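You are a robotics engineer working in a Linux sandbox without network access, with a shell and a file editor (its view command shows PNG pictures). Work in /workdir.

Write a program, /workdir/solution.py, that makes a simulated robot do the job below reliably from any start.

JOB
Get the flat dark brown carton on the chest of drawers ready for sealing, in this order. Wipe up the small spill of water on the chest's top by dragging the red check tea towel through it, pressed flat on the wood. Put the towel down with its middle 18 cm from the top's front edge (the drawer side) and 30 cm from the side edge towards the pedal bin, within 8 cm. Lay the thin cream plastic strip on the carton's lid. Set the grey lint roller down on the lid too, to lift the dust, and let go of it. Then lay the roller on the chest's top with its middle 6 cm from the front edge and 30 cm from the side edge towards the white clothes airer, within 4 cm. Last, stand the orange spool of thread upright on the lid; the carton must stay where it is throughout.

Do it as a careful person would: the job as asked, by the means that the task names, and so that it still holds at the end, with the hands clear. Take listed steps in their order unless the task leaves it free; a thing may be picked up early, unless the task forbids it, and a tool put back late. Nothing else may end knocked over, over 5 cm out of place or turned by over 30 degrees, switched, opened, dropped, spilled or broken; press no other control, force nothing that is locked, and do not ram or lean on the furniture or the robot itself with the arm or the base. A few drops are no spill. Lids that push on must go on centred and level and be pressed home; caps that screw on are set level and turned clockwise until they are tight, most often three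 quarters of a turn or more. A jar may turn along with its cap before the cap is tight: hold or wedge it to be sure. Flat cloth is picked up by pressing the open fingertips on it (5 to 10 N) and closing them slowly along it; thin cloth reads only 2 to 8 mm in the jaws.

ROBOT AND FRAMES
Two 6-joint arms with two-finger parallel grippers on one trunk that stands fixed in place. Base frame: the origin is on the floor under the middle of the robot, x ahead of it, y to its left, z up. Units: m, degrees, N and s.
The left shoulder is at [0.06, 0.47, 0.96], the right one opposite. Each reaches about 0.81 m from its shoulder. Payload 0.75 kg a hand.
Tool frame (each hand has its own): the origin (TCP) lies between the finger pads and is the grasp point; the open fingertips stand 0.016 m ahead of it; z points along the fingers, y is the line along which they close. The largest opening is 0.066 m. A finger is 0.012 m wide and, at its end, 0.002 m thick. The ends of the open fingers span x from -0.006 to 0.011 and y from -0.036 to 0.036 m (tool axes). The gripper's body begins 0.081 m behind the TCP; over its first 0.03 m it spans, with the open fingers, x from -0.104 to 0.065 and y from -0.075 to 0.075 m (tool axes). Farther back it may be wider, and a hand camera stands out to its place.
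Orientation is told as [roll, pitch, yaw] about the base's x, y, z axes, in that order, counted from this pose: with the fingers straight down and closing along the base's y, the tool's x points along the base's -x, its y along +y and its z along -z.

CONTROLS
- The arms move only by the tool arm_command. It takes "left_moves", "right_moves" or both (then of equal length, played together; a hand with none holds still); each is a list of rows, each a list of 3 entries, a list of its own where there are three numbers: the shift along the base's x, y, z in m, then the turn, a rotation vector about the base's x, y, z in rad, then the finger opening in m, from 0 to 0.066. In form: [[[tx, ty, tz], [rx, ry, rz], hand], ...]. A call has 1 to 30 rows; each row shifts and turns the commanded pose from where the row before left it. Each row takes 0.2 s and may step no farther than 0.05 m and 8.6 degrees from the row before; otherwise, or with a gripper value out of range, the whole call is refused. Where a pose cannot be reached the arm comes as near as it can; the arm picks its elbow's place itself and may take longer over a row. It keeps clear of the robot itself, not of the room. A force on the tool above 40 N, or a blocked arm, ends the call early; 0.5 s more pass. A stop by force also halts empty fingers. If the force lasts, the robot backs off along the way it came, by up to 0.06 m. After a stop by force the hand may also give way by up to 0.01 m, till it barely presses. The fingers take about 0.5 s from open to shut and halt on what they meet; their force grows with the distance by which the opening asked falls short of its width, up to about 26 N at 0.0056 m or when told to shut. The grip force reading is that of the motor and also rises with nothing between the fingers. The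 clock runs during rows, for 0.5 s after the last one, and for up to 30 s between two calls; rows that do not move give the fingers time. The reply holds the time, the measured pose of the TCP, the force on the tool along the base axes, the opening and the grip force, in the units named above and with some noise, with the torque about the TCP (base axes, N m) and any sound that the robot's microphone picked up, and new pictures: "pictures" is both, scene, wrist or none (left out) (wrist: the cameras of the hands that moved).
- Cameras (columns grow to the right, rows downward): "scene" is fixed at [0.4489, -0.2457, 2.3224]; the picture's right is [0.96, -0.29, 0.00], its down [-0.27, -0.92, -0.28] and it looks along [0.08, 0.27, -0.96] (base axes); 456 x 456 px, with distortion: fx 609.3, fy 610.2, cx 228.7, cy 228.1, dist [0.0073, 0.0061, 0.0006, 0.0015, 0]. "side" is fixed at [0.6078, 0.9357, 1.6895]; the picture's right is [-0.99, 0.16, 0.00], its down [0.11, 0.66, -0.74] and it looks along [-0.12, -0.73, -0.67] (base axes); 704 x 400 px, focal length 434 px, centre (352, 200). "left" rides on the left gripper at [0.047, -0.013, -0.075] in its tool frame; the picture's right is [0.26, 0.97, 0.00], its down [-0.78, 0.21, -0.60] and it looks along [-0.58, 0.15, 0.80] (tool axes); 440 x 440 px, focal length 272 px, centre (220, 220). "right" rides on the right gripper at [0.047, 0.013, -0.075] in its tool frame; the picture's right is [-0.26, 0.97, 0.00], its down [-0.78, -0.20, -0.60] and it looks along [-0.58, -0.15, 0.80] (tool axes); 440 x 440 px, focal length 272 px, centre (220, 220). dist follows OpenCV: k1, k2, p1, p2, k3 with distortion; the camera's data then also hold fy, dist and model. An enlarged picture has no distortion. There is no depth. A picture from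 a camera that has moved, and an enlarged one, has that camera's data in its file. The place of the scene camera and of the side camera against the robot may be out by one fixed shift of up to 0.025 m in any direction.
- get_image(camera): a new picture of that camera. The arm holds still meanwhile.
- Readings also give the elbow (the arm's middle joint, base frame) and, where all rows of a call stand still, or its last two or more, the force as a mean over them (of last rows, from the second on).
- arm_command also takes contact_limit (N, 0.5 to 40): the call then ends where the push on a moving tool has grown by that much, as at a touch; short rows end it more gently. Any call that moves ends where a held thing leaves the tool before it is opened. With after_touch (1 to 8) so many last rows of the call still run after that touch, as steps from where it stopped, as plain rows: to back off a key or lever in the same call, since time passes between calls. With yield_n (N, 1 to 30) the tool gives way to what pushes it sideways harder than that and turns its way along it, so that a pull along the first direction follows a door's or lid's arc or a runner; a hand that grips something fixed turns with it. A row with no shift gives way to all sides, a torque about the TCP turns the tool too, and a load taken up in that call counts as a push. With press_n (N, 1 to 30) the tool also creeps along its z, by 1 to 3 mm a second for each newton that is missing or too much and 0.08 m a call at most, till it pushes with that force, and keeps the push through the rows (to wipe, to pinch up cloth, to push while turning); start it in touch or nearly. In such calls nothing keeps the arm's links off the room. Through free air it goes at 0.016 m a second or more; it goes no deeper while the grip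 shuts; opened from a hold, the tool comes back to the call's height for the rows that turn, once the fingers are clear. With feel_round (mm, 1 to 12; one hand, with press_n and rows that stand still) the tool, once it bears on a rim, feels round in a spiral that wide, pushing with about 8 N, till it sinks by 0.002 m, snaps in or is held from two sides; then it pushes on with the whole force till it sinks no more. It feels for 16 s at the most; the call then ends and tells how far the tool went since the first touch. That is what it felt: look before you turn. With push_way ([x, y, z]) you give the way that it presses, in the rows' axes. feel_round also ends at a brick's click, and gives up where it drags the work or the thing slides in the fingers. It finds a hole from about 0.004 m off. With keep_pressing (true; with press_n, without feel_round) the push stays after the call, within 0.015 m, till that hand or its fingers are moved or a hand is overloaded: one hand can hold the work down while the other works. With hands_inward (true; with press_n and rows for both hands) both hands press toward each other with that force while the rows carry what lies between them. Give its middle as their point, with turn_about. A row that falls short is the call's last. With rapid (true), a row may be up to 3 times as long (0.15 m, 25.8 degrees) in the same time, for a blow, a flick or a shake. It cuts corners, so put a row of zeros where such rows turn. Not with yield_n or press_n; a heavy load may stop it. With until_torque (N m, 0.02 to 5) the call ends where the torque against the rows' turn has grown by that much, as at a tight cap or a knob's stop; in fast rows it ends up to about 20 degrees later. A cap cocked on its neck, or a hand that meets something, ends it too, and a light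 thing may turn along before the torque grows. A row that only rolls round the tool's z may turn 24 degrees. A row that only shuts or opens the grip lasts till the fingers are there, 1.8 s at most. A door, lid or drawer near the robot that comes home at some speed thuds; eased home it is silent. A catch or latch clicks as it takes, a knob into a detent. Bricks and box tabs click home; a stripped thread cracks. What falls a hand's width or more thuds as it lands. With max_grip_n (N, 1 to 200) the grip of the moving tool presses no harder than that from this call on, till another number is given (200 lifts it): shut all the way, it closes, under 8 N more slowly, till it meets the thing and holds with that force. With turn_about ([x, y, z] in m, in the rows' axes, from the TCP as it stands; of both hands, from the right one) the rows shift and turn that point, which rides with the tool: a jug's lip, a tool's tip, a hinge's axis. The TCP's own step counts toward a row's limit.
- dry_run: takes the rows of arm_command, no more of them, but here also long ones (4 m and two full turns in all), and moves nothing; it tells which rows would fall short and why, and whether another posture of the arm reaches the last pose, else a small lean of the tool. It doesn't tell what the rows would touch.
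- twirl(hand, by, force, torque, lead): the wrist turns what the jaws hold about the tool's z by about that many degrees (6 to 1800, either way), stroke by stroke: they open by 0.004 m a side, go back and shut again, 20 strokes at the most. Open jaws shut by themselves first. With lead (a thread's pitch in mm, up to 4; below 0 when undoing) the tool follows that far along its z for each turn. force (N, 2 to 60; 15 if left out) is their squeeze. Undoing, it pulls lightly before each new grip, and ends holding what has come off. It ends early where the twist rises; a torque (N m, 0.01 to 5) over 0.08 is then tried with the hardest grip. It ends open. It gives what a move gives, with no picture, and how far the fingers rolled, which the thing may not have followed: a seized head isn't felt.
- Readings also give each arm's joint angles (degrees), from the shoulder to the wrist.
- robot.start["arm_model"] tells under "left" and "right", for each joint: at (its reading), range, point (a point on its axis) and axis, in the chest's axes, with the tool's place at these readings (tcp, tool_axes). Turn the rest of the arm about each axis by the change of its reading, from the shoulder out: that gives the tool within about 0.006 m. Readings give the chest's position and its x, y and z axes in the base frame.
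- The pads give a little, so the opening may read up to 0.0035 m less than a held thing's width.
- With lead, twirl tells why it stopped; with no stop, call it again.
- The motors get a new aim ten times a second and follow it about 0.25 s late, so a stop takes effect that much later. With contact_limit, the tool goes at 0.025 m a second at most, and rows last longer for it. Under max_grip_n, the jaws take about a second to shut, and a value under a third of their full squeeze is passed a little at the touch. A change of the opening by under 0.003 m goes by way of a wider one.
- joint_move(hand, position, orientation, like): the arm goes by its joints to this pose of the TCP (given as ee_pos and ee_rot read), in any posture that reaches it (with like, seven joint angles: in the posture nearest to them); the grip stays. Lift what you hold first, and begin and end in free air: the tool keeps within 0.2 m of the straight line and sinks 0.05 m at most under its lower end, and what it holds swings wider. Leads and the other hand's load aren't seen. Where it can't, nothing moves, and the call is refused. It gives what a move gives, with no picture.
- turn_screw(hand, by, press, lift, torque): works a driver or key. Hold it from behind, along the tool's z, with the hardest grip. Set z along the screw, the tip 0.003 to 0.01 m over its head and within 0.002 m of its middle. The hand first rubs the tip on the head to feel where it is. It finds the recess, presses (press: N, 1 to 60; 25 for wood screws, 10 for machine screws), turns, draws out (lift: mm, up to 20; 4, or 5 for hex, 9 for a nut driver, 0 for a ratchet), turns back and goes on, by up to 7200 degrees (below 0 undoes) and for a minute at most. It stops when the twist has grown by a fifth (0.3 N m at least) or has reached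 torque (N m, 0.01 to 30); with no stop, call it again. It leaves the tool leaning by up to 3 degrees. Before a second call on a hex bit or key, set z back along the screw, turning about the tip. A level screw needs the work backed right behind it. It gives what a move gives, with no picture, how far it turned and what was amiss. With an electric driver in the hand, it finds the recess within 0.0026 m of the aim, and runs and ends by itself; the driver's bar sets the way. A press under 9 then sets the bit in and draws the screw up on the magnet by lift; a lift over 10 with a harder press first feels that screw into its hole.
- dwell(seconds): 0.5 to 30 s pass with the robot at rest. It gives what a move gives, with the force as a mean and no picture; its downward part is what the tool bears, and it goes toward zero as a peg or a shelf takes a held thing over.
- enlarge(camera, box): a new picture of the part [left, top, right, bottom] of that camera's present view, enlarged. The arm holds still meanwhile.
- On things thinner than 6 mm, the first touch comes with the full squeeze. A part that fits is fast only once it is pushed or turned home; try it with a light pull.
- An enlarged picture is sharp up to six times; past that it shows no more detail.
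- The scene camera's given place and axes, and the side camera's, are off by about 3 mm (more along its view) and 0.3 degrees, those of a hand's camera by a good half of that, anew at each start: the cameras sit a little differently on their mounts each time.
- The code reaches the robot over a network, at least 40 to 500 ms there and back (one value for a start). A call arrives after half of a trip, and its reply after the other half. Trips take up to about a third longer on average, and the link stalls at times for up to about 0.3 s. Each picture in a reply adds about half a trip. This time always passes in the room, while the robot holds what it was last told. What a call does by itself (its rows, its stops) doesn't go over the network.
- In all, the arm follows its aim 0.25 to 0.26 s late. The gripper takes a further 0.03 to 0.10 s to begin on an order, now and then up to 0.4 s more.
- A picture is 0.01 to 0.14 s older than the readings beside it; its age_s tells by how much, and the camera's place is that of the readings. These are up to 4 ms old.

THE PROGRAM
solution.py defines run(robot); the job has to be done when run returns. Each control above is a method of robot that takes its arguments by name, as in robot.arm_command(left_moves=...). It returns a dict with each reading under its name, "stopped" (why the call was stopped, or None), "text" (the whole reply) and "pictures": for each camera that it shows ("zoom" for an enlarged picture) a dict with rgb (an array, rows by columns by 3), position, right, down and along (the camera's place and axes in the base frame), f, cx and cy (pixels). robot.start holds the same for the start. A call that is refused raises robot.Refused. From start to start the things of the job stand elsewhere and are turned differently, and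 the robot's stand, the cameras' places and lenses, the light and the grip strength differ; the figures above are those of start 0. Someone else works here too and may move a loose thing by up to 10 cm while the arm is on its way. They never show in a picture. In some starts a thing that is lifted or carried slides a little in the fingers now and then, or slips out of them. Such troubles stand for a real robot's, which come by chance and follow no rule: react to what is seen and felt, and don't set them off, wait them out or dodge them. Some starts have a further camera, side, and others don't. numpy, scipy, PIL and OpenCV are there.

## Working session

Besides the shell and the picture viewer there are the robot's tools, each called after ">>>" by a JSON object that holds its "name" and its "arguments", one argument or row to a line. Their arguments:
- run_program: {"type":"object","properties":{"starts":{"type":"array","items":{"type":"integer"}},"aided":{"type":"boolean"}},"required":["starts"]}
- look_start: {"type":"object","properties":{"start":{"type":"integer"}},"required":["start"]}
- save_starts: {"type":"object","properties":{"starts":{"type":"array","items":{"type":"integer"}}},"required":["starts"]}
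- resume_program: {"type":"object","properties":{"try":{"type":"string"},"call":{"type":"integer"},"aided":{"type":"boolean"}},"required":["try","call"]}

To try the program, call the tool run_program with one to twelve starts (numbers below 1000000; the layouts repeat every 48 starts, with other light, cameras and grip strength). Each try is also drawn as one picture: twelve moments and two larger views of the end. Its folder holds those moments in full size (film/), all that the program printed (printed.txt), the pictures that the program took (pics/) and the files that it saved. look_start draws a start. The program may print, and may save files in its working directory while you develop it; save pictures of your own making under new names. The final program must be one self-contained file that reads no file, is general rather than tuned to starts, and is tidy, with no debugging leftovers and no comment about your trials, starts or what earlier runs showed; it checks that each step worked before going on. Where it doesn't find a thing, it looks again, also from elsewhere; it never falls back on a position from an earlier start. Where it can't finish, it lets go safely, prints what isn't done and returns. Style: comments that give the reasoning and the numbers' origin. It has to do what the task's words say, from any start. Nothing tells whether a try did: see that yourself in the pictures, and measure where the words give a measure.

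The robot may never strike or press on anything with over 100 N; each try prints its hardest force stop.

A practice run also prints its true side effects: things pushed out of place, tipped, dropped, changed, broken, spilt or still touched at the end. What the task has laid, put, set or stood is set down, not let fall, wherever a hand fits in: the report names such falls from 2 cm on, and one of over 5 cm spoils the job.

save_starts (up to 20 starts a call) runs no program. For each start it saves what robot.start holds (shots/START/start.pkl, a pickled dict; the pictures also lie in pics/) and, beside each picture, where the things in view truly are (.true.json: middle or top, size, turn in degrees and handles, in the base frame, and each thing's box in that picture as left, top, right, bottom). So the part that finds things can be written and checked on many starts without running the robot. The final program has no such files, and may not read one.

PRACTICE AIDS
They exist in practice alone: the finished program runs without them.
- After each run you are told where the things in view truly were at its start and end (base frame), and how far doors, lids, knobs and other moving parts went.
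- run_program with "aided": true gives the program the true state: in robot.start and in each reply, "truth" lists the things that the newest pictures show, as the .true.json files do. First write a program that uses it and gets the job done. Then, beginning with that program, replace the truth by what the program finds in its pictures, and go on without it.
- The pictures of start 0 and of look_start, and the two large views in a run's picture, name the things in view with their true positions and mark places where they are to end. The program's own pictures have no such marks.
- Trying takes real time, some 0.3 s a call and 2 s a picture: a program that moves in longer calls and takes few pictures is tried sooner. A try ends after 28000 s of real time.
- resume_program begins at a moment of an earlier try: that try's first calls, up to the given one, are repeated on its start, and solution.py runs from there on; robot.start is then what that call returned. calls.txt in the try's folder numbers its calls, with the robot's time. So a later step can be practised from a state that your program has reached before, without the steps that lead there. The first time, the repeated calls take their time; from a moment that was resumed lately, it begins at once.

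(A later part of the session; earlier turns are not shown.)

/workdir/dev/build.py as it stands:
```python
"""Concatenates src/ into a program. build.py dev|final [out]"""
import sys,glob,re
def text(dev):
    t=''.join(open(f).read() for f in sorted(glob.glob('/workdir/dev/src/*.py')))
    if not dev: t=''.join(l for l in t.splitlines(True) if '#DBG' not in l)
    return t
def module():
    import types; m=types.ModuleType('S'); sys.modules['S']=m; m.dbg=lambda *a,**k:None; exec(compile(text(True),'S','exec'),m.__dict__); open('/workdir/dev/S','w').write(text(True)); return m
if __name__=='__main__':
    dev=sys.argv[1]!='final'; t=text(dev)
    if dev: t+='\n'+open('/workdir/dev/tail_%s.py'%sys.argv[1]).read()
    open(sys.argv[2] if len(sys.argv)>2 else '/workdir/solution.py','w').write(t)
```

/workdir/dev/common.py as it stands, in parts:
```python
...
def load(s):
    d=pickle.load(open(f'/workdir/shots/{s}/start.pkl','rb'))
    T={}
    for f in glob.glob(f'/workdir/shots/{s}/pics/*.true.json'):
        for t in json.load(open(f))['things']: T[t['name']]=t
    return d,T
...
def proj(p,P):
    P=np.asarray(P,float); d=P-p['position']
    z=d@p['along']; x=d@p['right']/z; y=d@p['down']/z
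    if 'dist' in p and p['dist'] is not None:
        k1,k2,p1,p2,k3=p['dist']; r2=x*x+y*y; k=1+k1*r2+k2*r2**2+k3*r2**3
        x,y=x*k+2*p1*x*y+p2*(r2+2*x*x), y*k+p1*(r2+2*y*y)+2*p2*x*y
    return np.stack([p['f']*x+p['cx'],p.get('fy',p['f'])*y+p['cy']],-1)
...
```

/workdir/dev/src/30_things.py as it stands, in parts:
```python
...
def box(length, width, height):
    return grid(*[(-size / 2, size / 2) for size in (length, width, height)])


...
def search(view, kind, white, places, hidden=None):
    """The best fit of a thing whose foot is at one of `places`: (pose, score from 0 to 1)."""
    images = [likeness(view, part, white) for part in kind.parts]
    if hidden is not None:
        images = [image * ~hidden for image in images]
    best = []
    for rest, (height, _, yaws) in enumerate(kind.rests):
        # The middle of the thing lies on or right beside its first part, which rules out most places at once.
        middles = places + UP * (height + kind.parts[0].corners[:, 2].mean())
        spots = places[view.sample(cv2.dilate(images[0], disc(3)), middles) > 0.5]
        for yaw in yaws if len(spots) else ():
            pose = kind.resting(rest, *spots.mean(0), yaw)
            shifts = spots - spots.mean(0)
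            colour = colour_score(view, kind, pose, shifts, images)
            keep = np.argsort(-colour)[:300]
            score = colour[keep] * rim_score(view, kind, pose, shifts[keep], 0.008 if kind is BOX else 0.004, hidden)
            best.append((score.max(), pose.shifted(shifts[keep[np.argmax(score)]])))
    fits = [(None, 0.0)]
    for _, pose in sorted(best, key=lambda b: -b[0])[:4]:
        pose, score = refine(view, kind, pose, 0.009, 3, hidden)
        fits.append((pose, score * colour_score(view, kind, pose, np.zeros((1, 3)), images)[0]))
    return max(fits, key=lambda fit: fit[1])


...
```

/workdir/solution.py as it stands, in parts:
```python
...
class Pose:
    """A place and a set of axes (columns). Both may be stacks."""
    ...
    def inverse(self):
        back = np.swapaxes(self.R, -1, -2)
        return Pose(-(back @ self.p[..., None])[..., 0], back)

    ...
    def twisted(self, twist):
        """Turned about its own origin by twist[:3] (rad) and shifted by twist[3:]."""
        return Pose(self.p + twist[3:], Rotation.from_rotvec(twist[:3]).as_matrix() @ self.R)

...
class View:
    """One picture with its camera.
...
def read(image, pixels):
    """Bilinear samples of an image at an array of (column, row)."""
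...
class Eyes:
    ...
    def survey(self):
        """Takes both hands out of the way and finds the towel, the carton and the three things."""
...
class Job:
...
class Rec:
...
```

```bash
cd /workdir/dev; python - <<'E'
p='src/30_things.py'; t=open(p).read()
t=t.replace("    for rest, (height, _, yaws) in enumerate(kind.rests):","    for rest, (height, _, yaws) in enumerate(kind.rests if len(places) else ()):")
open(p,'w').write(t)
E
cat > fake.py <<'E'
"""Stand-in robot for smoke tests: ideal arms, frozen scene; each step is entered once."""
from common import *; import sys,importlib.util,os
from scipy.spatial.transform import Rotation as Rot
os.makedirs('/tmp/fk',exist_ok=True); os.chdir('/tmp/fk'); open('log.txt','w')
sp=importlib.util.spec_from_file_location('solution','/workdir/solution.py'); S=importlib.util.module_from_spec(sp); sys.modules['solution']=S; sp.loader.exec_module(S)
class Fake:
    class Refused(Exception): pass
    def __init__(s,n):
        s.start,T=load(n); s.start['truth']=list(T.values()); s.st=dict(s.start); s.sc=s.start['pictures']['scene']; s.P={}; s.cam={}; s.w=0.026
        for h in('left','right'):
            s.P[h]=S.Pose(np.array(s.st[h+'_ee_pos']),Rot.from_euler('xyz',s.st[h+'_ee_rot'],degrees=True).as_matrix()@S.DOWN); s.cam[h]=s.P[h].inverse()@S.View(s.start['pictures'][h]).camera
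    def render(s,pos,R,f,cx,cy,n,z):
        u,v=np.meshgrid(np.arange(n)+.5,np.arange(n)+.5); d=np.dstack([(u-cx)/f,(v-cy)/f,0*u+1])@R.T
        W=pos+d*((z-pos[2])/np.minimum(d[...,2],-0.01))[...,None]; q=proj(s.sc,W).astype(np.float32)-.5
        return dict(rgb=cv2.remap(s.sc['rgb'],q[...,0],q[...,1],cv2.INTER_CUBIC),position=pos,right=R[:,0],down=R[:,1],along=R[:,2],f=f,cx=cx,cy=cy)
    def get_image(s,camera): return {'pictures':{camera:s.start['pictures'][camera]}}
    def enlarge(s,camera,box):
        c=S.View(s.sc).camera; k=456/(box[2]-box[0]); return {'pictures':{'zoom':s.render(c.p,c.R,s.sc['f']*k,(s.sc['cx']-box[0])*k,(s.sc['cy']-box[1])*k,456,0.95)}}
    def arm_command(s,pictures='none',**kw):
        pics={}
        for h in s.P:
            if h+'_moves' not in kw: continue
            assert 1<=len(kw[h+'_moves'])<=30
            for t,r,g in kw[h+'_moves']:
                assert np.linalg.norm(t)<=0.05 and np.linalg.norm(r)<=np.radians(8.6) and 0<=g<=0.066,(t,r,g)
                s.P[h]=s.P[h].twisted(np.r_[r,t]); s.st['clock']+=0.2
            s.st['clock']+=0.7
            s.st.update({h+'_ee_pos':s.P[h].p,h+'_ee_rot':Rot.from_matrix(s.P[h].R@S.DOWN).as_euler('xyz',True),h+'_finger_gap':max(g,s.w)})
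            c=s.P[h]@s.cam[h]
            if pictures!='none': pics[h]=s.render(c.p,c.R,272,220,220,440,0.96)
        if pictures=='both': pics['scene']=s.sc
        return dict(s.st,pictures=pics,stopped=None)
f=Fake(int(sys.argv[1])); job=S.Job(S.Rec(f)); S.TRIES=1; job.eyes.survey()
for step,w in(('wipe',0.002),('put_towel',0.002),('lay_strip',0.014),('dust_lid',0.026),('lay_roller',0.026),('stand_spool',0.026)):
    f.w=w
    try: getattr(job,step)()
    except S.GiveUp as e: print(step,e)
E
python build.py dev; time python fake.py 16; grep -v " mv " /tmp/fk/log.txt | cut -c1-200 | grep -v find
```

```text
wipe the water would not come off
put_towel the towel would not go to its place
lay_strip the strip did not get to its place
dust_lid the roller did not get to its place
lay_roller the roller did not get to its place
  6   5.8 survey towel [280 103] true [282 102 1]y t carton err[-3 0 0] -0deg tilt0 [250 -260 37]y-180.0 t0 | strip [25 -240 6]y90.0 t0 | roller [53 228 26]y93.0 t0 | spool [20 -356 21]y-71.0 t0 real6
  6   5.8 spill [0.25309091 0.33509091] 0.12017459 22
  6   5.8 drag left [314 278]y-10t45r0.56 [253 340]y3t35r0.53 [253 360]y4t35r0.53 [253 310]y2t35r0.53 [253 345]y3t35r0.53 [294 328]y-5t40r0.55
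  8   8.3   sight left [-0.  0. -0.] [-4 4 -5] 0.99 True
  9  10.2   sight left [-0.   0.1 -0.1] [-4 4 -5] 0.95 True
 10  11.9   sight left [-0.1  0.  -0. ] [-4 4 -5] 0.97 True
 10  11.9   cal [-0.1, 0.2, 0.2, -0.0, -0.3, -0.1, -4.8, 5.0, -2.6] shift [14 -1 0]
 16  23.5   pinch 0.002
 32  40.7 survey towel [280 103] true [282 102 1]y t carton err[-3 0 0] -0deg tilt0 [250 -260 37]y-180.0 t0 | strip [25 -240 6]y90.0 t0 | roller [53 228 26]y93.0 t0 | spool [20 -356 21]y-71.0 t0 real1
 32  40.7 left 0.12017459 1.0 0.0
 32  40.7 drag left [178 140]y-10t25r0.55 [118 162]y-10t15r0.53
 38  52.9   pinch 0.002
 50  62.9 survey towel [280 103] true [282 102 1]y t carton err[-3 0 0] -0deg tilt0 [250 -260 37]y-180.0 t0 | strip [25 -240 6]y90.0 t0 | roller [53 228 26]y93.0 t0 | spool [20 -356 21]y-71.0 t0 real2
 50  62.9 plan strip right  c11 g28 x-70 t36 l8 r0.40/0.51 >[172 -214 81] y15
 52  65.2   sight right [0. 0. 0.] [-5 -3 -5] 0.97 True
 53  67.1   sight right [0. 0. 0.] [-4 -3 -5] 0.94 True
 54  68.8   sight right [0. 0. 0.] [-4 -3 -5] 0.95 True
 54  68.8   cal [0.0, 0.2, 0.2, 0.0, -0.4, -0.0, -5.3, -4.2, -2.5] shift [14 -1 0]
 56  72.6   hover strip 0.43 moved [-3 -15 0] err[-10 -15 0] -0deg tilt0
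 60  77.6   at off(tool) [-0 -0 -0] [25 -240 6]y90.0 t0
 62  80.2   closed 0.014 [25 -240 6]y90.0 t0
 68  88.8   down off(tool) [1 0 1] [25 -240 6]y90.0 t0
 78  96.9 survey towel [280 103] true [282 102 1]y t carton err[-3 0 0] -0deg tilt0 [250 -260 37]y-180.0 t0 | strip [25 -240 6]y90.0 t0 | roller [53 228 26]y93.0 t0 | spool [20 -356 21]y-71.0 t0 real3
 78  96.9 plan roller left RELAY c20 g66 x-32 t34 l24 r0.40/0.50 >[50 40 25] y75
 80 100.9   hover roller 0.24 moved [-18 18 0] err[-21 27 -1] -0deg tilt0
 88 104.7 survey towel [280 103] true [282 102 1]y t carton err[-3 0 0] -0deg tilt0 [250 -260 37]y-180.0 t0 | strip [25 -240 6]y90.0 t0 | roller [53 228 26]y93.0 t0 | spool [20 -356 21]y-71.0 t0 real4
 88 104.7 plan roller left  c20 g66 x-53 t34 l24 r0.51/0.53 >[45 -90 25] y-20
 90 112.1   hover roller 0.34 moved [-12 -5 0] err[-15 4 -1] 0deg tilt0
 98 119.3 survey towel [280 103] true [282 102 1]y t carton err[-3 0 0] -0deg tilt0 [250 -260 37]y-180.0 t0 | strip [25 -240 6]y90.0 t0 | roller [53 228 26]y93.0 t0 | spool [20 -356 21]y-71.0 t0 real5
104 119.3 survey towel [280 103] true [282 102 1]y t carton err[-3 0 0] -0deg tilt0 [250 -260 37]y-180.0 t0 | strip [25 -240 6]y90.0 t0 | roller [53 228 26]y93.0 t0 | spool [20 -356 21]y-71.0 t0 real6Traceback (most recent call last):
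  File "/workdir/dev/fake.py", line 36, in <module>
    try: getattr(job,step)()
         ~~~~~~~~~~~~~~~~~^^
  File "/workdir/solution.py", line 1287, in stand_spool
    self.move(SPOOL, lambda: self.room.lid_spots(SPOOL), lambda pose: self.rests_on_lid(SPOOL, pose) and pose.R[2, 0] > 0.7)
    ~~~~~~~~~^^^^^^^^^^^^^^^^^^^^^^^^^^^^^^^^^^^^^^^^^^^^^^^^^^^^^^^^^^^^^^^^^^^^^^^^^^^^^^^^^^^^^^^^^^^^^^^^^^^^^^^^^^^^^^^
  File "/workdir/solution.py", line 1238, in move
    self.locate(kind)
    ~~~~~~~~~~~^^^^^^
  File "/workdir/solution.py", line 1169, in locate
    pose, score = search(view, kind, arm.white, eyes.places(view, kind), finger_mask(view, arm))
                                     ^^^^^^^^^
AttributeError: 'Arm' object has no attribute 'white'

real	1m4.028s
user	1m0.407s
sys	0m2.559s
```

```bash
cd /workdir/dev; wc -l src/*.py; cat src/10_head.py src/20_view.py
```

```text
   96 src/10_head.py
  114 src/20_view.py
  192 src/30_things.py
  195 src/50_arm.py
   85 src/55_calib.py
  230 src/60_plan.py
  124 src/70_eyes.py
  268 src/80_job.py
 1304 total
"""Gets the carton on the chest of drawers ready for sealing.

All places are in the base frame as the scene camera sees it. That camera may be shifted, and the
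hands are not quite where their motors say, so each hand first finds its true pose in this frame
by looking at the towel's check pattern. The hand camera has a last look before every grasp, and
the scene camera checks every step. Units: m, degrees, N.
"""
from dataclasses import dataclass

import cv2
import numpy as np
from scipy import ndimage, optimize
from scipy.spatial.transform import Rotation

# ------------------------------------------------------------------ the things and the job
# Sizes are those of the things themselves, measured on rectified pictures.
TOP = 0.95                                 # height of the chest's top
CHEST = np.array([0.446, 0.80])            # its depth and width; the wall is right behind it
CARTON = np.array([0.36, 0.19, 0.075])
LID = TOP + CARTON[2]

# From the job: (from the front edge, to the left of the top's middle). The pedal bin stands on the
# left and the airer on the right, so 0.30 m from their side edges is 0.10 m off the middle.
TOWEL_GOAL, TOWEL_WITHIN = np.array([0.18, CHEST[1] / 2 - 0.30]), 0.08
ROLLER_GOAL, ROLLER_WITHIN = np.array([0.06, 0.30 - CHEST[1] / 2]), 0.04

UP = np.array([0.0, 0.0, 1.0])


class GiveUp(Exception):
    """The job cannot be finished; the text says why."""


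def turn_z(yaw):
    """Rotation matrix (or a stack of them) about the vertical."""
    return Rotation.from_rotvec(np.radians(yaw)[..., None] * UP).as_matrix()


def unit(v):
    return v / np.linalg.norm(v, axis=-1, keepdims=True)


def grid(*axes):
    """All combinations of the axes' values, one per row."""
    return np.stack(np.meshgrid(*axes, indexing="ij"), -1).reshape(-1, len(axes))


def steps(half, step):
    """Values from -half to half, with 0 among them."""
    count = round(half / step)
    return np.arange(-count, count + 1) * step


def ramp(x, low, high):
    """0 at low, 1 at high, straight between them."""
    return np.clip((x - low) / (high - low), 0, 1)


@dataclass
class Pose:
    """A place and a set of axes (columns). Both may be stacks."""
    p: np.ndarray
    R: np.ndarray

    def __matmul__(self, other):
        return Pose(self.p + (self.R @ other.p[..., None])[..., 0], self.R @ other.R)

    def __getitem__(self, index):
        return Pose(self.p[index], self.R[index])

    def inverse(self):
        back = np.swapaxes(self.R, -1, -2)
        return Pose(-(back @ self.p[..., None])[..., 0], back)

    def world(self, points):
        return points @ np.swapaxes(self.R, -1, -2) + (self.p[..., None, :] if np.ndim(points) > 1 else self.p)

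    def local(self, points):
        return (points - self.p) @ self.R

    def shifted(self, by):
        return Pose(self.p + by, self.R)

    def twisted(self, twist):
        """Turned about its own origin by twist[:3] (rad) and shifted by twist[3:]."""
        return Pose(self.p + twist[3:], Rotation.from_rotvec(twist[:3]).as_matrix() @ self.R)

    @property
    def yaw(self):
        return np.degrees(np.arctan2(self.R[..., 1, 0], self.R[..., 0, 0]))


def flat(x, y, z, yaw):
    """The pose (or poses) of something that lies level."""
    return Pose(np.stack(np.broadcast_arrays(x, y, z), -1).astype(float), turn_z(np.asarray(yaw, float)))


# ------------------------------------------------------------------ pictures
LIGHT, RED, WARM = 0, 1, 2


class View:
    """One picture with its camera.

    Colours are logarithms, so that a camera's gain and cast are mere offsets: LIGHT is green,
    RED is red + blue - 2 green, WARM is red - blue. RED hardly changes with shadow or glare: it
    is 0.09 higher on the wood and over 0.25 higher on the towel's lines than on anything pale.
    """

    def __init__(self, picture, move=None):
        self.camera = Pose(np.array(picture["position"], float),
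                           np.array([picture[k] for k in ("right", "down", "along")], float).T)
        if move is not None:
            self.camera = move @ self.camera
        self.focal = picture["f"]
        self.lens = np.array([[self.focal, 0, picture["cx"] - 0.5],
                              [0, picture.get("fy") or self.focal, picture["cy"] - 0.5], [0, 0, 1]])
        rgb = picture["rgb"].astype(np.float32)
        if picture.get("dist") is not None:
            rgb = cv2.undistort(rgb, self.lens, np.array(picture["dist"], float))
        # The blur and the 6 grey levels keep the grain of dark pixels from ruling the logarithm.
        r, g, b = cv2.split(np.log(blur(rgb, 0.7) + 6))
        self.colour = np.dstack([g, r + b - 2 * g, r - b])
        self.shape = g.shape

    def pixels(self, points):
        matrix = self.lens @ self.camera.R.T
        matrix = np.c_[matrix, -matrix @ self.camera.p].astype(np.float32)
        seen = cv2.transform(np.asarray(points, np.float32).reshape(-1, 1, 3), matrix)
        return (seen[..., :2] / np.maximum(seen[..., 2:], 0.01)).reshape(np.shape(points)[:-1] + (2,))

    def sample(self, image, points):
        """The values that an image of this view has at points in space; 0 outside the picture."""
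        return read(image, self.pixels(points))


def read(image, pixels):
    """Bilinear samples of an image at an array of (column, row)."""
    at = pixels.reshape(-1, 2).astype(np.float32)
    # cv2.remap takes less than 32767 places a side, so they are folded into rows.
    folded = np.resize(at, (len(at) // 1024 + 1, 1024, 2))
    values = cv2.remap(np.asarray(image, np.float32), folded, None, cv2.INTER_LINEAR)
    return values.reshape((-1,) + image.shape[2:])[:len(at)].reshape(pixels.shape[:-1] + image.shape[2:])


def blur(image, sigma):
    return cv2.GaussianBlur(np.asarray(image, np.float32), (0, 0), sigma)


def disc(radius):
    return cv2.getStructuringElement(cv2.MORPH_ELLIPSE, (2 * int(round(radius)) + 1,) * 2)


def grow(mask, radius):
    return cv2.dilate(mask.astype(np.uint8), disc(radius)) > 0


def biggest(mask):
    labels, count = ndimage.label(mask)
    return labels == 1 + np.argmax(np.bincount(labels.ravel(), minlength=2)[1:])


class Sheet:
    """A grid of square cells over a level rectangle, given in the axes of a pose."""

    def __init__(self, frame, low, high, cell):
        self.frame, self.low, self.cell = frame, np.array(low, float), cell
        along, across = (np.arange(a, b + cell / 2, cell) for a, b in zip(low, high))
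        self.flat = grid(along, across).reshape(len(along), len(across), 2)

    def points(self, height):
        return self.frame.world(np.dstack([self.flat, np.full(self.flat.shape[:2], height - self.frame.p[2])]))

    def sample(self, image, points):
        return read(image, (self.frame.local(points)[..., 1::-1] - self.low[::-1]) / self.cell)


def rectangle_rim(size, count):
    """Points round a level rectangle about the origin, and their outward normals."""
    points, normals = [], []
    for normal in ([1, 0], [-1, 0], [0, 1], [0, -1]):
        along = np.linspace(-0.48, 0.48, count)[:, None] * np.abs(normal[::-1])
        points.append((np.array(normal) / 2 + along) * size[:2])
        normals.append(np.tile(normal, (count, 1)))
    return (np.pad(np.vstack(a).astype(float), ((0, 0), (0, 1))) for a in (points, normals))


def find_chest(picture):
    """The chest's frame (origin at the middle of the top's front edge, x to the back, y to the left)
    and the move that puts the scene camera at its true height above the top. None if not seen."""
    view = View(picture)
    wood = ramp(view.colour[..., RED] - np.median(view.colour[..., RED]), -0.1, 0.15)
    rim, normal = rectangle_rim(CHEST, 40)

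    def contrast(guess, width):
        top = flat(guess[..., 0], guess[..., 1], TOP + guess[..., 2], guess[..., 3])
        return np.mean(view.sample(wood, top.world(rim - width * normal))
                       - view.sample(wood, top.world(rim + width * normal)), -1)

    # The robot faces the chest from within reach; the search narrows with the width of the probe.
    guesses = grid(0.6 + steps(0.24, 0.02), steps(0.7, 0.02), [0], steps(6, 6))
    best = guesses[np.argmax(contrast(guesses, 0.02))]
    for width in (0.012, 0.006, 0.003, 0.002):
        guesses = best + grid(*[steps(width * 1.5, width / 2)] * 2, steps(width * 2, width), steps(200 * width, 100 * width))
        best = guesses[np.argmax(contrast(guesses, width))]
    if contrast(best, 0.004) < 0.1:
        return None
    middle = flat(best[0], best[1], TOP, best[3])
    return middle.shifted(-middle.R[:, 0] * CHEST[0] / 2), flat(0, 0, -best[2], 0)
```

```bash
cd /workdir/dev; cat src/30_things.py src/50_arm.py
```

```text
# ------------------------------------------------------------------ finding the things
def box(length, width, height):
    return grid(*[(-size / 2, size / 2) for size in (length, width, height)])


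def rod(start, end, radius):
    """Corners of a cylinder along x."""
    angle = np.radians(np.arange(0, 360, 22.5))
    return np.array([[x, radius * np.cos(a), radius * np.sin(a)] for x in (start, end) for a in angle])


@dataclass
class Part:
    """A convex piece of a thing."""
    corners: np.ndarray
    tint: tuple      # the mix of LIGHT, RED and WARM in which it stands out from wood, lid and floor
    low: tuple       # the range of its colour in light and shade, against the towel's white
    high: tuple


@dataclass(eq=False)
class Kind:
    """A thing's shape, with x along its length, and the ways in which it can rest."""
    name: str
    parts: list
    rests: list      # (height of its middle, its tilt about y, the yaws that look different)
    width: float = 0.0       # between the jaws
    feet: tuple = (0,)       # x of the places that need support
    holds: tuple = (0,)      # x of the places to hold it by, the best first
    lean: float = 0          # how far the hand may lean about its length
    roomy: float = 0.06      # a safe distance from its feet to an edge

    def resting(self, rest, x, y, floor, yaw):
        height, tilt, _ = self.rests[rest]
        return flat(x, y, floor + height, yaw) @ Pose(np.zeros(3), Rotation.from_euler("y", tilt, True).as_matrix())


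STRIP = Kind("strip", [Part(box(0.17, 0.014, 0.012), (1, -4, 0), (-0.5, -0.08, -0.2), (1, 0.04, 0.15))],
             [(0.006, 0, np.arange(0, 180, 4.0))], 0.014, (-0.07, 0.07), (0, 0.02, -0.02, 0.04, -0.04, 0.06, -0.06), 12, 0.03)
# The roller's weight is in its head, so its handle hovers level. It is held by the handle, near the head.
ROLLER = Kind("roller", [Part(rod(0.003, 0.104, 0.0255), (1, -4, -1), (-0.9, -0.06, -0.25), (0.5, 0.04, 0.06)),
                         Part(rod(-0.108, 0.0, 0.0135), (0, -4, -3), (-1.4, -0.04, -0.3), (-0.1, 0.06, 0.02))],
              [(0.0255, 0, np.arange(0, 360, 6.0))], 0.026, (0, 0.104), (-0.035, -0.05), 24)
SPOOL = Kind("spool", [Part(rod(-0.0215, 0.0215, 0.0135), (0.6, -4, 0.8), (-2.5, -3, 0.15), (1, 0, 5))],
             [(0.0215, -90, np.zeros(1)), (0.014, 0, np.arange(0, 180, 15.0))], 0.026, holds=(0.004,))
BOX = Kind("carton", [Part(box(*CARTON[:2], 0) + UP * CARTON[2] / 2, None, (-1.5, -0.06, -0.08), (-0.4, 0.035, 0.2))],
           [(CARTON[2] / 2, 0, np.arange(0, 180, 3.0))])


def outline(corners, eye, count=40):
    """Evenly spaced points on the outline that a convex piece shows to an eye, and their outward normals."""
    middle = corners.mean(0)
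    ray = unit(middle - eye)
    across = np.linalg.svd(ray[None])[2][1:]
    seen = (corners - eye) @ across.T / ((corners - eye) @ ray)[:, None]
    order = cv2.convexHull(seen.astype(np.float32), returnPoints=False)[:, 0]
    start, end = corners[order], corners[np.roll(order, -1)]
    length = np.linalg.norm(seen[np.roll(order, -1)] - seen[order], axis=1) + 1e-9
    at = np.interp((np.arange(count) + 0.5) / count * length.sum(), np.r_[0, np.cumsum(length)], np.arange(len(order) + 1))
    edge = at.astype(int)
    points = start[edge] + (at - edge)[:, None] * (end - start)[edge]
    normals = unit(np.cross((end - start)[edge], points - eye))
    return points, normals * np.sign(np.sum(normals * (points - middle), 1, keepdims=True))


def rim_score(view, kind, pose, shifts, width, hidden=None):
    """How well the thing's outline fits at pose + each shift: 1 where all of it is an edge of the right sense.

    Only differences of colour count, so this serves in any camera and light. Rim points that
    `hidden` (an image) covers are left out, but more than half must be seen for a full score.
    """
    total = seen = 0
    free = np.float32(np.ones(view.shape) if hidden is None else ~hidden)
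    for part in kind.parts:
        points, normals = outline(pose.world(part.corners), view.camera.p, 80 if kind is BOX else 40)
        inside, outside = (view.pixels(shifts[:, None] + points + side * width * normals) for side in (-1, 1))
        step = read(view.colour, inside) - read(view.colour, outside)
        # The lid is lighter than the wood in one place and darker in another: any change counts for it.
        step = np.linalg.norm(step * (1, 5, 2), axis=-1) if part.tint is None else step @ part.tint
        valid = (read(free, inside) > 0.99) & (read(free, outside) > 0.99)
        total = total + np.sum(np.tanh(step / 0.6) * valid, 1)
        seen = seen + valid.mean(1) / len(kind.parts)
    return total / (len(kind.parts) * len(points) * np.maximum(seen, 0.6))


def likeness(view, part, white):
    """An image that is near 1 where the part's colour shows."""
    within = np.minimum(view.colour - white - part.low, part.high - (view.colour - white))
    return np.prod(ramp(within / (0.2, 0.02, 0.05), -1, 1), -1).astype(np.float32)


def colour_score(view, kind, pose, shifts, images):
    """The share of the thing's inside that has its colour."""
    score = 0
    for part, image in zip(kind.parts, images):
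        corners = pose.world(part.corners)
        rim, middle = outline(corners, view.camera.p, 12)[0], corners.mean(0)
        inner = np.vstack([middle + share * (rim - middle) for share in (0.25, 0.65)])
        score = score + view.sample(image, shifts[:, None] + inner).mean(1) / len(images)
    return score


def refine(view, kind, pose, reach, turn, hidden=None):
    """The best fit within about `reach` and `turn` degrees of pose, and its score."""
    pixel = np.linalg.norm(pose.p - view.camera.p) / view.focal
    length = np.linalg.norm(kind.parts[0].corners[:, :2], axis=1).max()
    step = 0.003
    while True:
        shifts = grid(steps(reach, step), steps(reach, step), [0])
        fine = np.degrees(step / length)
        turned = [pose.twisted(np.r_[np.radians(a) * UP, 0, 0, 0]) for a in steps(turn * (pose.R[2, 0] < 0.7), fine)]
        scores = np.array([rim_score(view, kind, t, shifts, max(step, 1.5 * pixel), hidden) for t in turned])
        which, where = np.unravel_index(np.argmax(scores), scores.shape)
        pose = turned[which].shifted(shifts[where])
        if step < 0.001:
            return pose, scores.max()
        reach, turn, step = step, fine, step / 2


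def search(view, kind, white, places, hidden=None):
    """The best fit of a thing whose foot is at one of `places`: (pose, score from 0 to 1)."""
    images = [likeness(view, part, white) for part in kind.parts]
    if hidden is not None:
        images = [image * ~hidden for image in images]
    best = []
    for rest, (height, _, yaws) in enumerate(kind.rests if len(places) else ()):
        # The middle of the thing lies on or right beside its first part, which rules out most places at once.
        middles = places + UP * (height + kind.parts[0].corners[:, 2].mean())
        spots = places[view.sample(cv2.dilate(images[0], disc(3)), middles) > 0.5]
        for yaw in yaws if len(spots) else ():
            pose = kind.resting(rest, *spots.mean(0), yaw)
            shifts = spots - spots.mean(0)
            colour = colour_score(view, kind, pose, shifts, images)
            keep = np.argsort(-colour)[:300]
            score = colour[keep] * rim_score(view, kind, pose, shifts[keep], 0.008 if kind is BOX else 0.004, hidden)
            best.append((score.max(), pose.shifted(shifts[keep[np.argmax(score)]])))
    fits = [(None, 0.0)]
    for _, pose in sorted(best, key=lambda b: -b[0])[:4]:
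        pose, score = refine(view, kind, pose, 0.009, 3, hidden)
        fits.append((pose, score * colour_score(view, kind, pose, np.zeros((1, 3)), images)[0]))
    return max(fits, key=lambda fit: fit[1])


def covers(view, corners):
    """The pixels that a convex piece takes up."""
    hull = cv2.convexHull(np.round(view.pixels(corners)).astype(np.int32))
    return cv2.fillConvexPoly(np.zeros(view.shape, np.uint8), hull, 1) > 0


def redness(view):
    """An image that is near 1 on the towel's red lines: red pixels with a much lighter one close by."""
    light = view.colour[..., LIGHT]
    cloth = cv2.dilate(light, disc(6)) > np.percentile(light, 90) - 0.9
    return ramp(view.colour[..., RED] - np.median(view.colour[..., RED]), 0.13, 0.4) * cloth


def find_towel(view, sheet):
    """The cells of the sheet that the towel covers, and the colour of its white. None if not seen."""
    cells = sheet.points(TOP + 0.002)
    colour, lines = view.sample(view.colour, cells), view.sample(redness(view), cells) > 0.5
    # The lines are up to 0.08 m apart and end at the hem, so closing the gaps gives the cloth.
    pad = round(0.06 / sheet.cell)
    wide = np.pad(cv2.morphologyEx(lines.astype(np.uint8), cv2.MORPH_OPEN, np.ones((2, 2))), pad) > 0
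    closed = ndimage.distance_transform_edt(ndimage.distance_transform_edt(~wide) < pad) > pad - 1
    core = biggest(closed[pad:-pad, pad:-pad])
    plain = core & ~grow(lines, 0.006 / sheet.cell)
    if plain.sum() * sheet.cell ** 2 < 0.01:
        return None
    white = np.median(colour[plain], 0)
    # Beyond the outermost lines, the hem is what is light and not the colour of glaring wood.
    pale = (colour[..., LIGHT] > white[LIGHT] - 0.55) & (colour[..., RED] < white[RED] + 0.04)
    cloth = np.uint8(core | grow(core, 0.025 / sheet.cell) & pale)
    cloth = cv2.morphologyEx(cv2.morphologyEx(cloth, cv2.MORPH_CLOSE, disc(2)), cv2.MORPH_OPEN, disc(4))
    return ndimage.binary_fill_holes(biggest(cloth > 0)), white


def dullness(view, sheet, bare):
    """For each cell, how much less red it is than nearly all the bare wood 0.045 m round it.

    Water greys the wood, by 0.04 under glare and 0.25 elsewhere. Glare, shadows and edges also
    change the colour, but not against all sides of a patch so small.
    """
    colour = view.sample(view.colour, sheet.points(TOP))
    weight = blur(bare, 0.005 / sheet.cell)
    red = blur((colour[..., RED] + colour[..., WARM]) * bare, 0.005 / sheet.cell) / np.maximum(weight, 1e-3)
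    angles = np.radians(np.arange(0, 360, 22.5))
    ring = np.array([ndimage.shift(np.where(weight > 0.6, red, np.inf), 0.045 / sheet.cell * np.array([np.cos(a), np.sin(a)]),
                                   order=0, cval=np.inf) for a in angles])
    ring.sort(0)
    return np.where((weight > 0.9) & np.isfinite(ring[6]), ring[1] - red, 0)


# ------------------------------------------------------------------ the arms
# From the robot's description and its arm model.
SHOULDER = {"left": np.array([0.06, 0.47, 0.96]), "right": np.array([0.06, -0.47, 0.96])}
UPPER_ARM, FOREARM, HAND = 0.306, 0.30, 0.20
DOWN = np.diag([-1.0, 1.0, -1.0])          # fingers straight down, closing along y
OPEN, TIP = 0.066, 0.016
# At this height the fingertips pass 0.035 m over the roller lying on the lid, the highest thing there is.
TRAVEL = LID + 0.051 + TIP + 0.035


def tool_axes(yaw, tilt, lean=0):
    """Fingers tilted forward along the heading `yaw`, then leaning sideways about that heading."""
    angles = np.stack(np.broadcast_arrays(yaw, lean, -np.asarray(tilt)), -1)
    return Rotation.from_euler("ZXY", angles, degrees=True).as_matrix() @ DOWN


def heading(vector):
    return np.degrees(np.arctan2(vector[..., 1], vector[..., 0]))


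def angle_about(axis, a, b):
    return np.degrees(np.arctan2(np.sum(np.cross(a, b) * axis, -1), np.sum(a * b, -1)))


class Posture:
    """How an arm stands, elbow up, to have its tool at a pose (or at a stack of them)."""

    def __init__(self, side, pose):
        self.shoulder, self.fingers, self.jaws = SHOULDER[side], pose.R[..., 2], pose.R[..., 1]
        self.wrist = pose.p - HAND * self.fingers
        to_wrist = self.wrist - self.shoulder
        self.reach = np.linalg.norm(to_wrist, axis=-1)
        out = unit(to_wrist * (1, 1, 0))
        cosine = (UPPER_ARM ** 2 + self.reach ** 2 - FOREARM ** 2) / (2 * UPPER_ARM * self.reach)
        rise = (np.arcsin(to_wrist[..., 2] / self.reach) + np.arccos(np.clip(cosine, -1, 1)))[..., None]
        self.elbow = self.shoulder + UPPER_ARM * (np.cos(rise) * out + np.sin(rise) * UP)
        self.forearm = unit(self.wrist - self.elbow)
        self.hinge = np.cross(UP, out)
        self.wrist_hinge = unit(np.cross(self.forearm, self.fingers))

    def cost(self):
        """0 for an easy posture, over 100 for one that the arm cannot take.

        The wrist gets 0.606 m from the shoulder at most, bends 126 degrees and rolls 175. Towards
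        full stretch the joints' friction reads as 20 to 30 N, close to the force that stops a call.
        """
        bend = angle_about(self.wrist_hinge, self.forearm, self.fingers)
        twist = np.abs(angle_about(self.forearm, self.hinge, self.wrist_hinge))
        roll = np.abs(angle_about(self.fingers, self.wrist_hinge, self.jaws))
        beyond = (self.reach > 0.596) | (self.reach < 0.2) | (bend > 121) | (bend < 18) | (twist > 110) | (roll > 163)
        return (8 * ramp(self.reach, 0.5, 0.596) ** 3 + (twist / 60) ** 2 + (roll / 130) ** 2
                + 2 * ramp(bend, 108, 121) + 2 * ramp(bend, 40, 18) + 1000 * beyond)

    def errors(self, tcp):
        """The twist of the tool for a unit of each error: the six joints' zeros, then a shift of the frame.

        The units are the spreads of these errors: the light wrist joints are off by degrees, and
        the scene camera, which sets the frame, by up to 0.025 m.
        """
        axes = np.array([UP, self.hinge, self.hinge, self.forearm, self.wrist_hinge, self.fingers])
        points = np.array([self.shoulder, self.shoulder, self.elbow, self.wrist, self.wrist, self.wrist])
        joints = np.hstack([axes, np.cross(axes, tcp - points)]).T * np.radians([1, 0.6, 0.6, 3, 2, 2.5])
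        return np.hstack([joints, np.vstack([np.zeros((3, 3)), np.diag([0.015, 0.015, 0.004])])])


def glide(side, start, end, count):
    """`count` poses on the straight way from start to end, and the cost of the worst posture among them.

    The hand swings about the vertical, so that what it holds stays level, and takes the way round
    that its wrist allows.
    """
    share = np.arange(1, count + 1)[:, None] / count
    turn = Rotation.from_matrix(end.R @ start.R.T).as_quat(canonical=True)
    yaw = 2 * np.degrees(np.arctan2(turn[2], turn[3]))
    rest = Rotation.from_matrix(turn_z(-yaw) @ end.R @ start.R.T).as_rotvec()
    ways = []
    for swing in [yaw] + [yaw - 360 * np.sign(yaw)] * int(abs(yaw) > 30):
        axes = turn_z(share[:, 0] * swing) @ Rotation.from_rotvec(share * rest).as_matrix() @ start.R
        poses = Pose(start.p + share * (end.p - start.p), axes)
        posture = Posture(side, poses)
        wraps = np.abs(np.diff(angle_about(posture.fingers, posture.wrist_hinge, posture.jaws))) > 180
        cost = posture.cost()
        ways.append((poses, cost.max() + cost.mean() / 10 + 5000 * wraps.any() + abs(swing) / 360))
    return min(ways, key=lambda way: way[1])


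def raised(pose, height):
    """The pose drawn back along its fingers until it is at least that high."""
    back = np.maximum(height - pose.p[..., 2], 0) / np.maximum(-pose.R[..., 2, 2], 0.5)
    return pose.shifted(-back[..., None] * pose.R[..., 2])


class Arm:
    """One arm, moved by its true pose.

    Every move is reckoned from where the hand is, not from where it was told to be. The soft joints'
    sag is thus carried along, and their friction can only make a move fall short, which `settle` mends.
    """

    def __init__(self, robot, side):
        self.robot, self.side = robot, side
        self.sightings, self.errors = [], np.zeros(9)
        self.opening, self.parked = OPEN, False
        self.note(robot.start)

    def note(self, reply):
        self.reply = reply
        axes = Rotation.from_euler("xyz", reply[self.side + "_ee_rot"], degrees=True).as_matrix() @ DOWN
        self.reading = Pose(np.array(reply[self.side + "_ee_pos"], float), axes)
        self.gap = reply[self.side + "_finger_gap"]

    def error(self, pose):
        return Posture(self.side, pose).errors(pose.p) @ self.errors

    @property
    def pose(self):
        return self.reading.twisted(self.error(self.reading))

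    def view(self):
        """The hand camera's picture of the last reply, seen from the hand's true pose."""
        return View(self.reply["pictures"][self.side], self.pose @ self.reading.inverse())

    def follow(self, *goals, speed=0.15, opening=None, pause=0, **options):
        """Goes through the goals on straight ways, at `speed` m/s or less. Returns why it stopped early, if it did."""
        last, rows = self.reading, []
        for goal in goals:
            aim = goal.twisted(-self.error(goal.twisted(-self.error(goal))))
            trial = glide(self.side, last, aim, 24)[0]
            turn = Rotation.from_matrix(trial.R[1] @ trial.R[0].T).magnitude() * 24
            # A row takes 0.2 s and may turn 8.6 degrees.
            count = int(max(np.linalg.norm(aim.p - last.p) / (0.2 * speed), np.degrees(turn) / 7.5)) + 1
            way = glide(self.side, last, aim, count)[0] if count > 3 else glide(self.side, last, aim, 12)[0][12 // count - 1::12 // count]
            for k in range(count):
                rows.append([(way.p[k] - last.p).tolist(), Rotation.from_matrix(way.R[k] @ last.R.T).as_rotvec().tolist()])
                last = way[k]
        rows += [[[0, 0, 0], [0, 0, 0]]] * pause
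        openings = np.linspace(self.opening, self.opening if opening is None else opening, len(rows) + 1)[1:]
        rows = [row + [float(gap)] for row, gap in zip(rows, openings)]
        self.opening, self.parked = openings[-1], False
        pictures = options.pop("pictures", "none")
        while rows:
            part, rows = rows[:30], rows[30:]
            self.note(self.robot.arm_command(**{self.side + "_moves": part}, **options,
                                             pictures="none" if rows else pictures))
            dbg('move', self, goals[-1] if goals else None, len(part), options)  #DBG
            if self.reply["stopped"]:
                return self.reply["stopped"]
        return None

    def settle(self, goal, within, tries=4, **options):
        """Goes to the goal and corrects until the hand is within that distance of it. Tells whether it is."""
        for _ in range(tries):
            self.follow(goal, **options)
            if np.linalg.norm(self.pose.p - goal.p) < within:
                return True
        return False

    def travel(self, goal, **options):
        """Takes the hand up, across above everything on the chest and down along its fingers to the goal."""
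        if self.pose.p[2] < TRAVEL - 0.02:
            self.settle(raised(self.pose, TRAVEL + 0.01), 0.02, tries=2)
        over = raised(goal, TRAVEL)
        if over.p[2] > goal.p[2] + 0.01:
            self.follow(over, speed=0.22)
        self.follow(goal, speed=0.22 if over.p[2] <= goal.p[2] + 0.01 else 0.12, **options)

    def park(self):
        """Takes the hand over the robot's own platform, out of the scene camera's way."""
        if not self.parked:
            way = np.sign(SHOULDER[self.side][1])
            self.travel(Pose(np.array([0.1, 0.19 * way, 1.15]), tool_axes(-80 * way, 0)), opening=OPEN)
            self.parked = True

    def learn(self, twist, weight):
        """Takes in one measured error of the hand's pose, with its information matrix, and refits the arm's errors."""
        self.sightings.append((Posture(self.side, self.reading).errors(self.reading.p), twist, weight))
        normal = np.eye(9) + sum(J.T @ W @ J for J, _, W in self.sightings)
        self.errors = np.linalg.solve(normal, sum(J.T @ W @ x for J, x, W in self.sightings))


# The outside of the hand in tool axes. A finger (y from its inner face) tapers from 0.027 m thick
# to its tip; behind the fingers come the rail, the camera on +x, a bracket on -x and the wrist.
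FINGER = np.array([[side * np.interp(z, (-0.054, -0.02, TIP), (0.028, 0.013, 0.006)), np.interp(z, (-0.034, TIP), (0.027, 0.002)), z]
                   for z in np.arange(TIP, -0.06, -0.01) for side in (-1, 1)])
BODY = np.vstack([grid((-0.03, 0.03), steps(0.076, 0.038), (-0.072,)), grid((0.065,), (-0.035, 0, 0.035), (-0.078, -0.11)),
                  grid((-0.104,), (-0.03, 0.03), (-0.10,)), grid((-0.15,), (-0.03, 0.03), (-0.12,)),
                  grid((-0.045, 0.045), (-0.045, 0.045), (-0.14, -0.2))])


def fingers(gap):
    """Points on the outside of both fingers for an opening, or for an array of openings."""
    one = FINGER + np.asarray(gap)[..., None, None] / 2 * np.array([0, 1, 0])
    return np.concatenate([one, one * (1, -1, 1)], -2)
```

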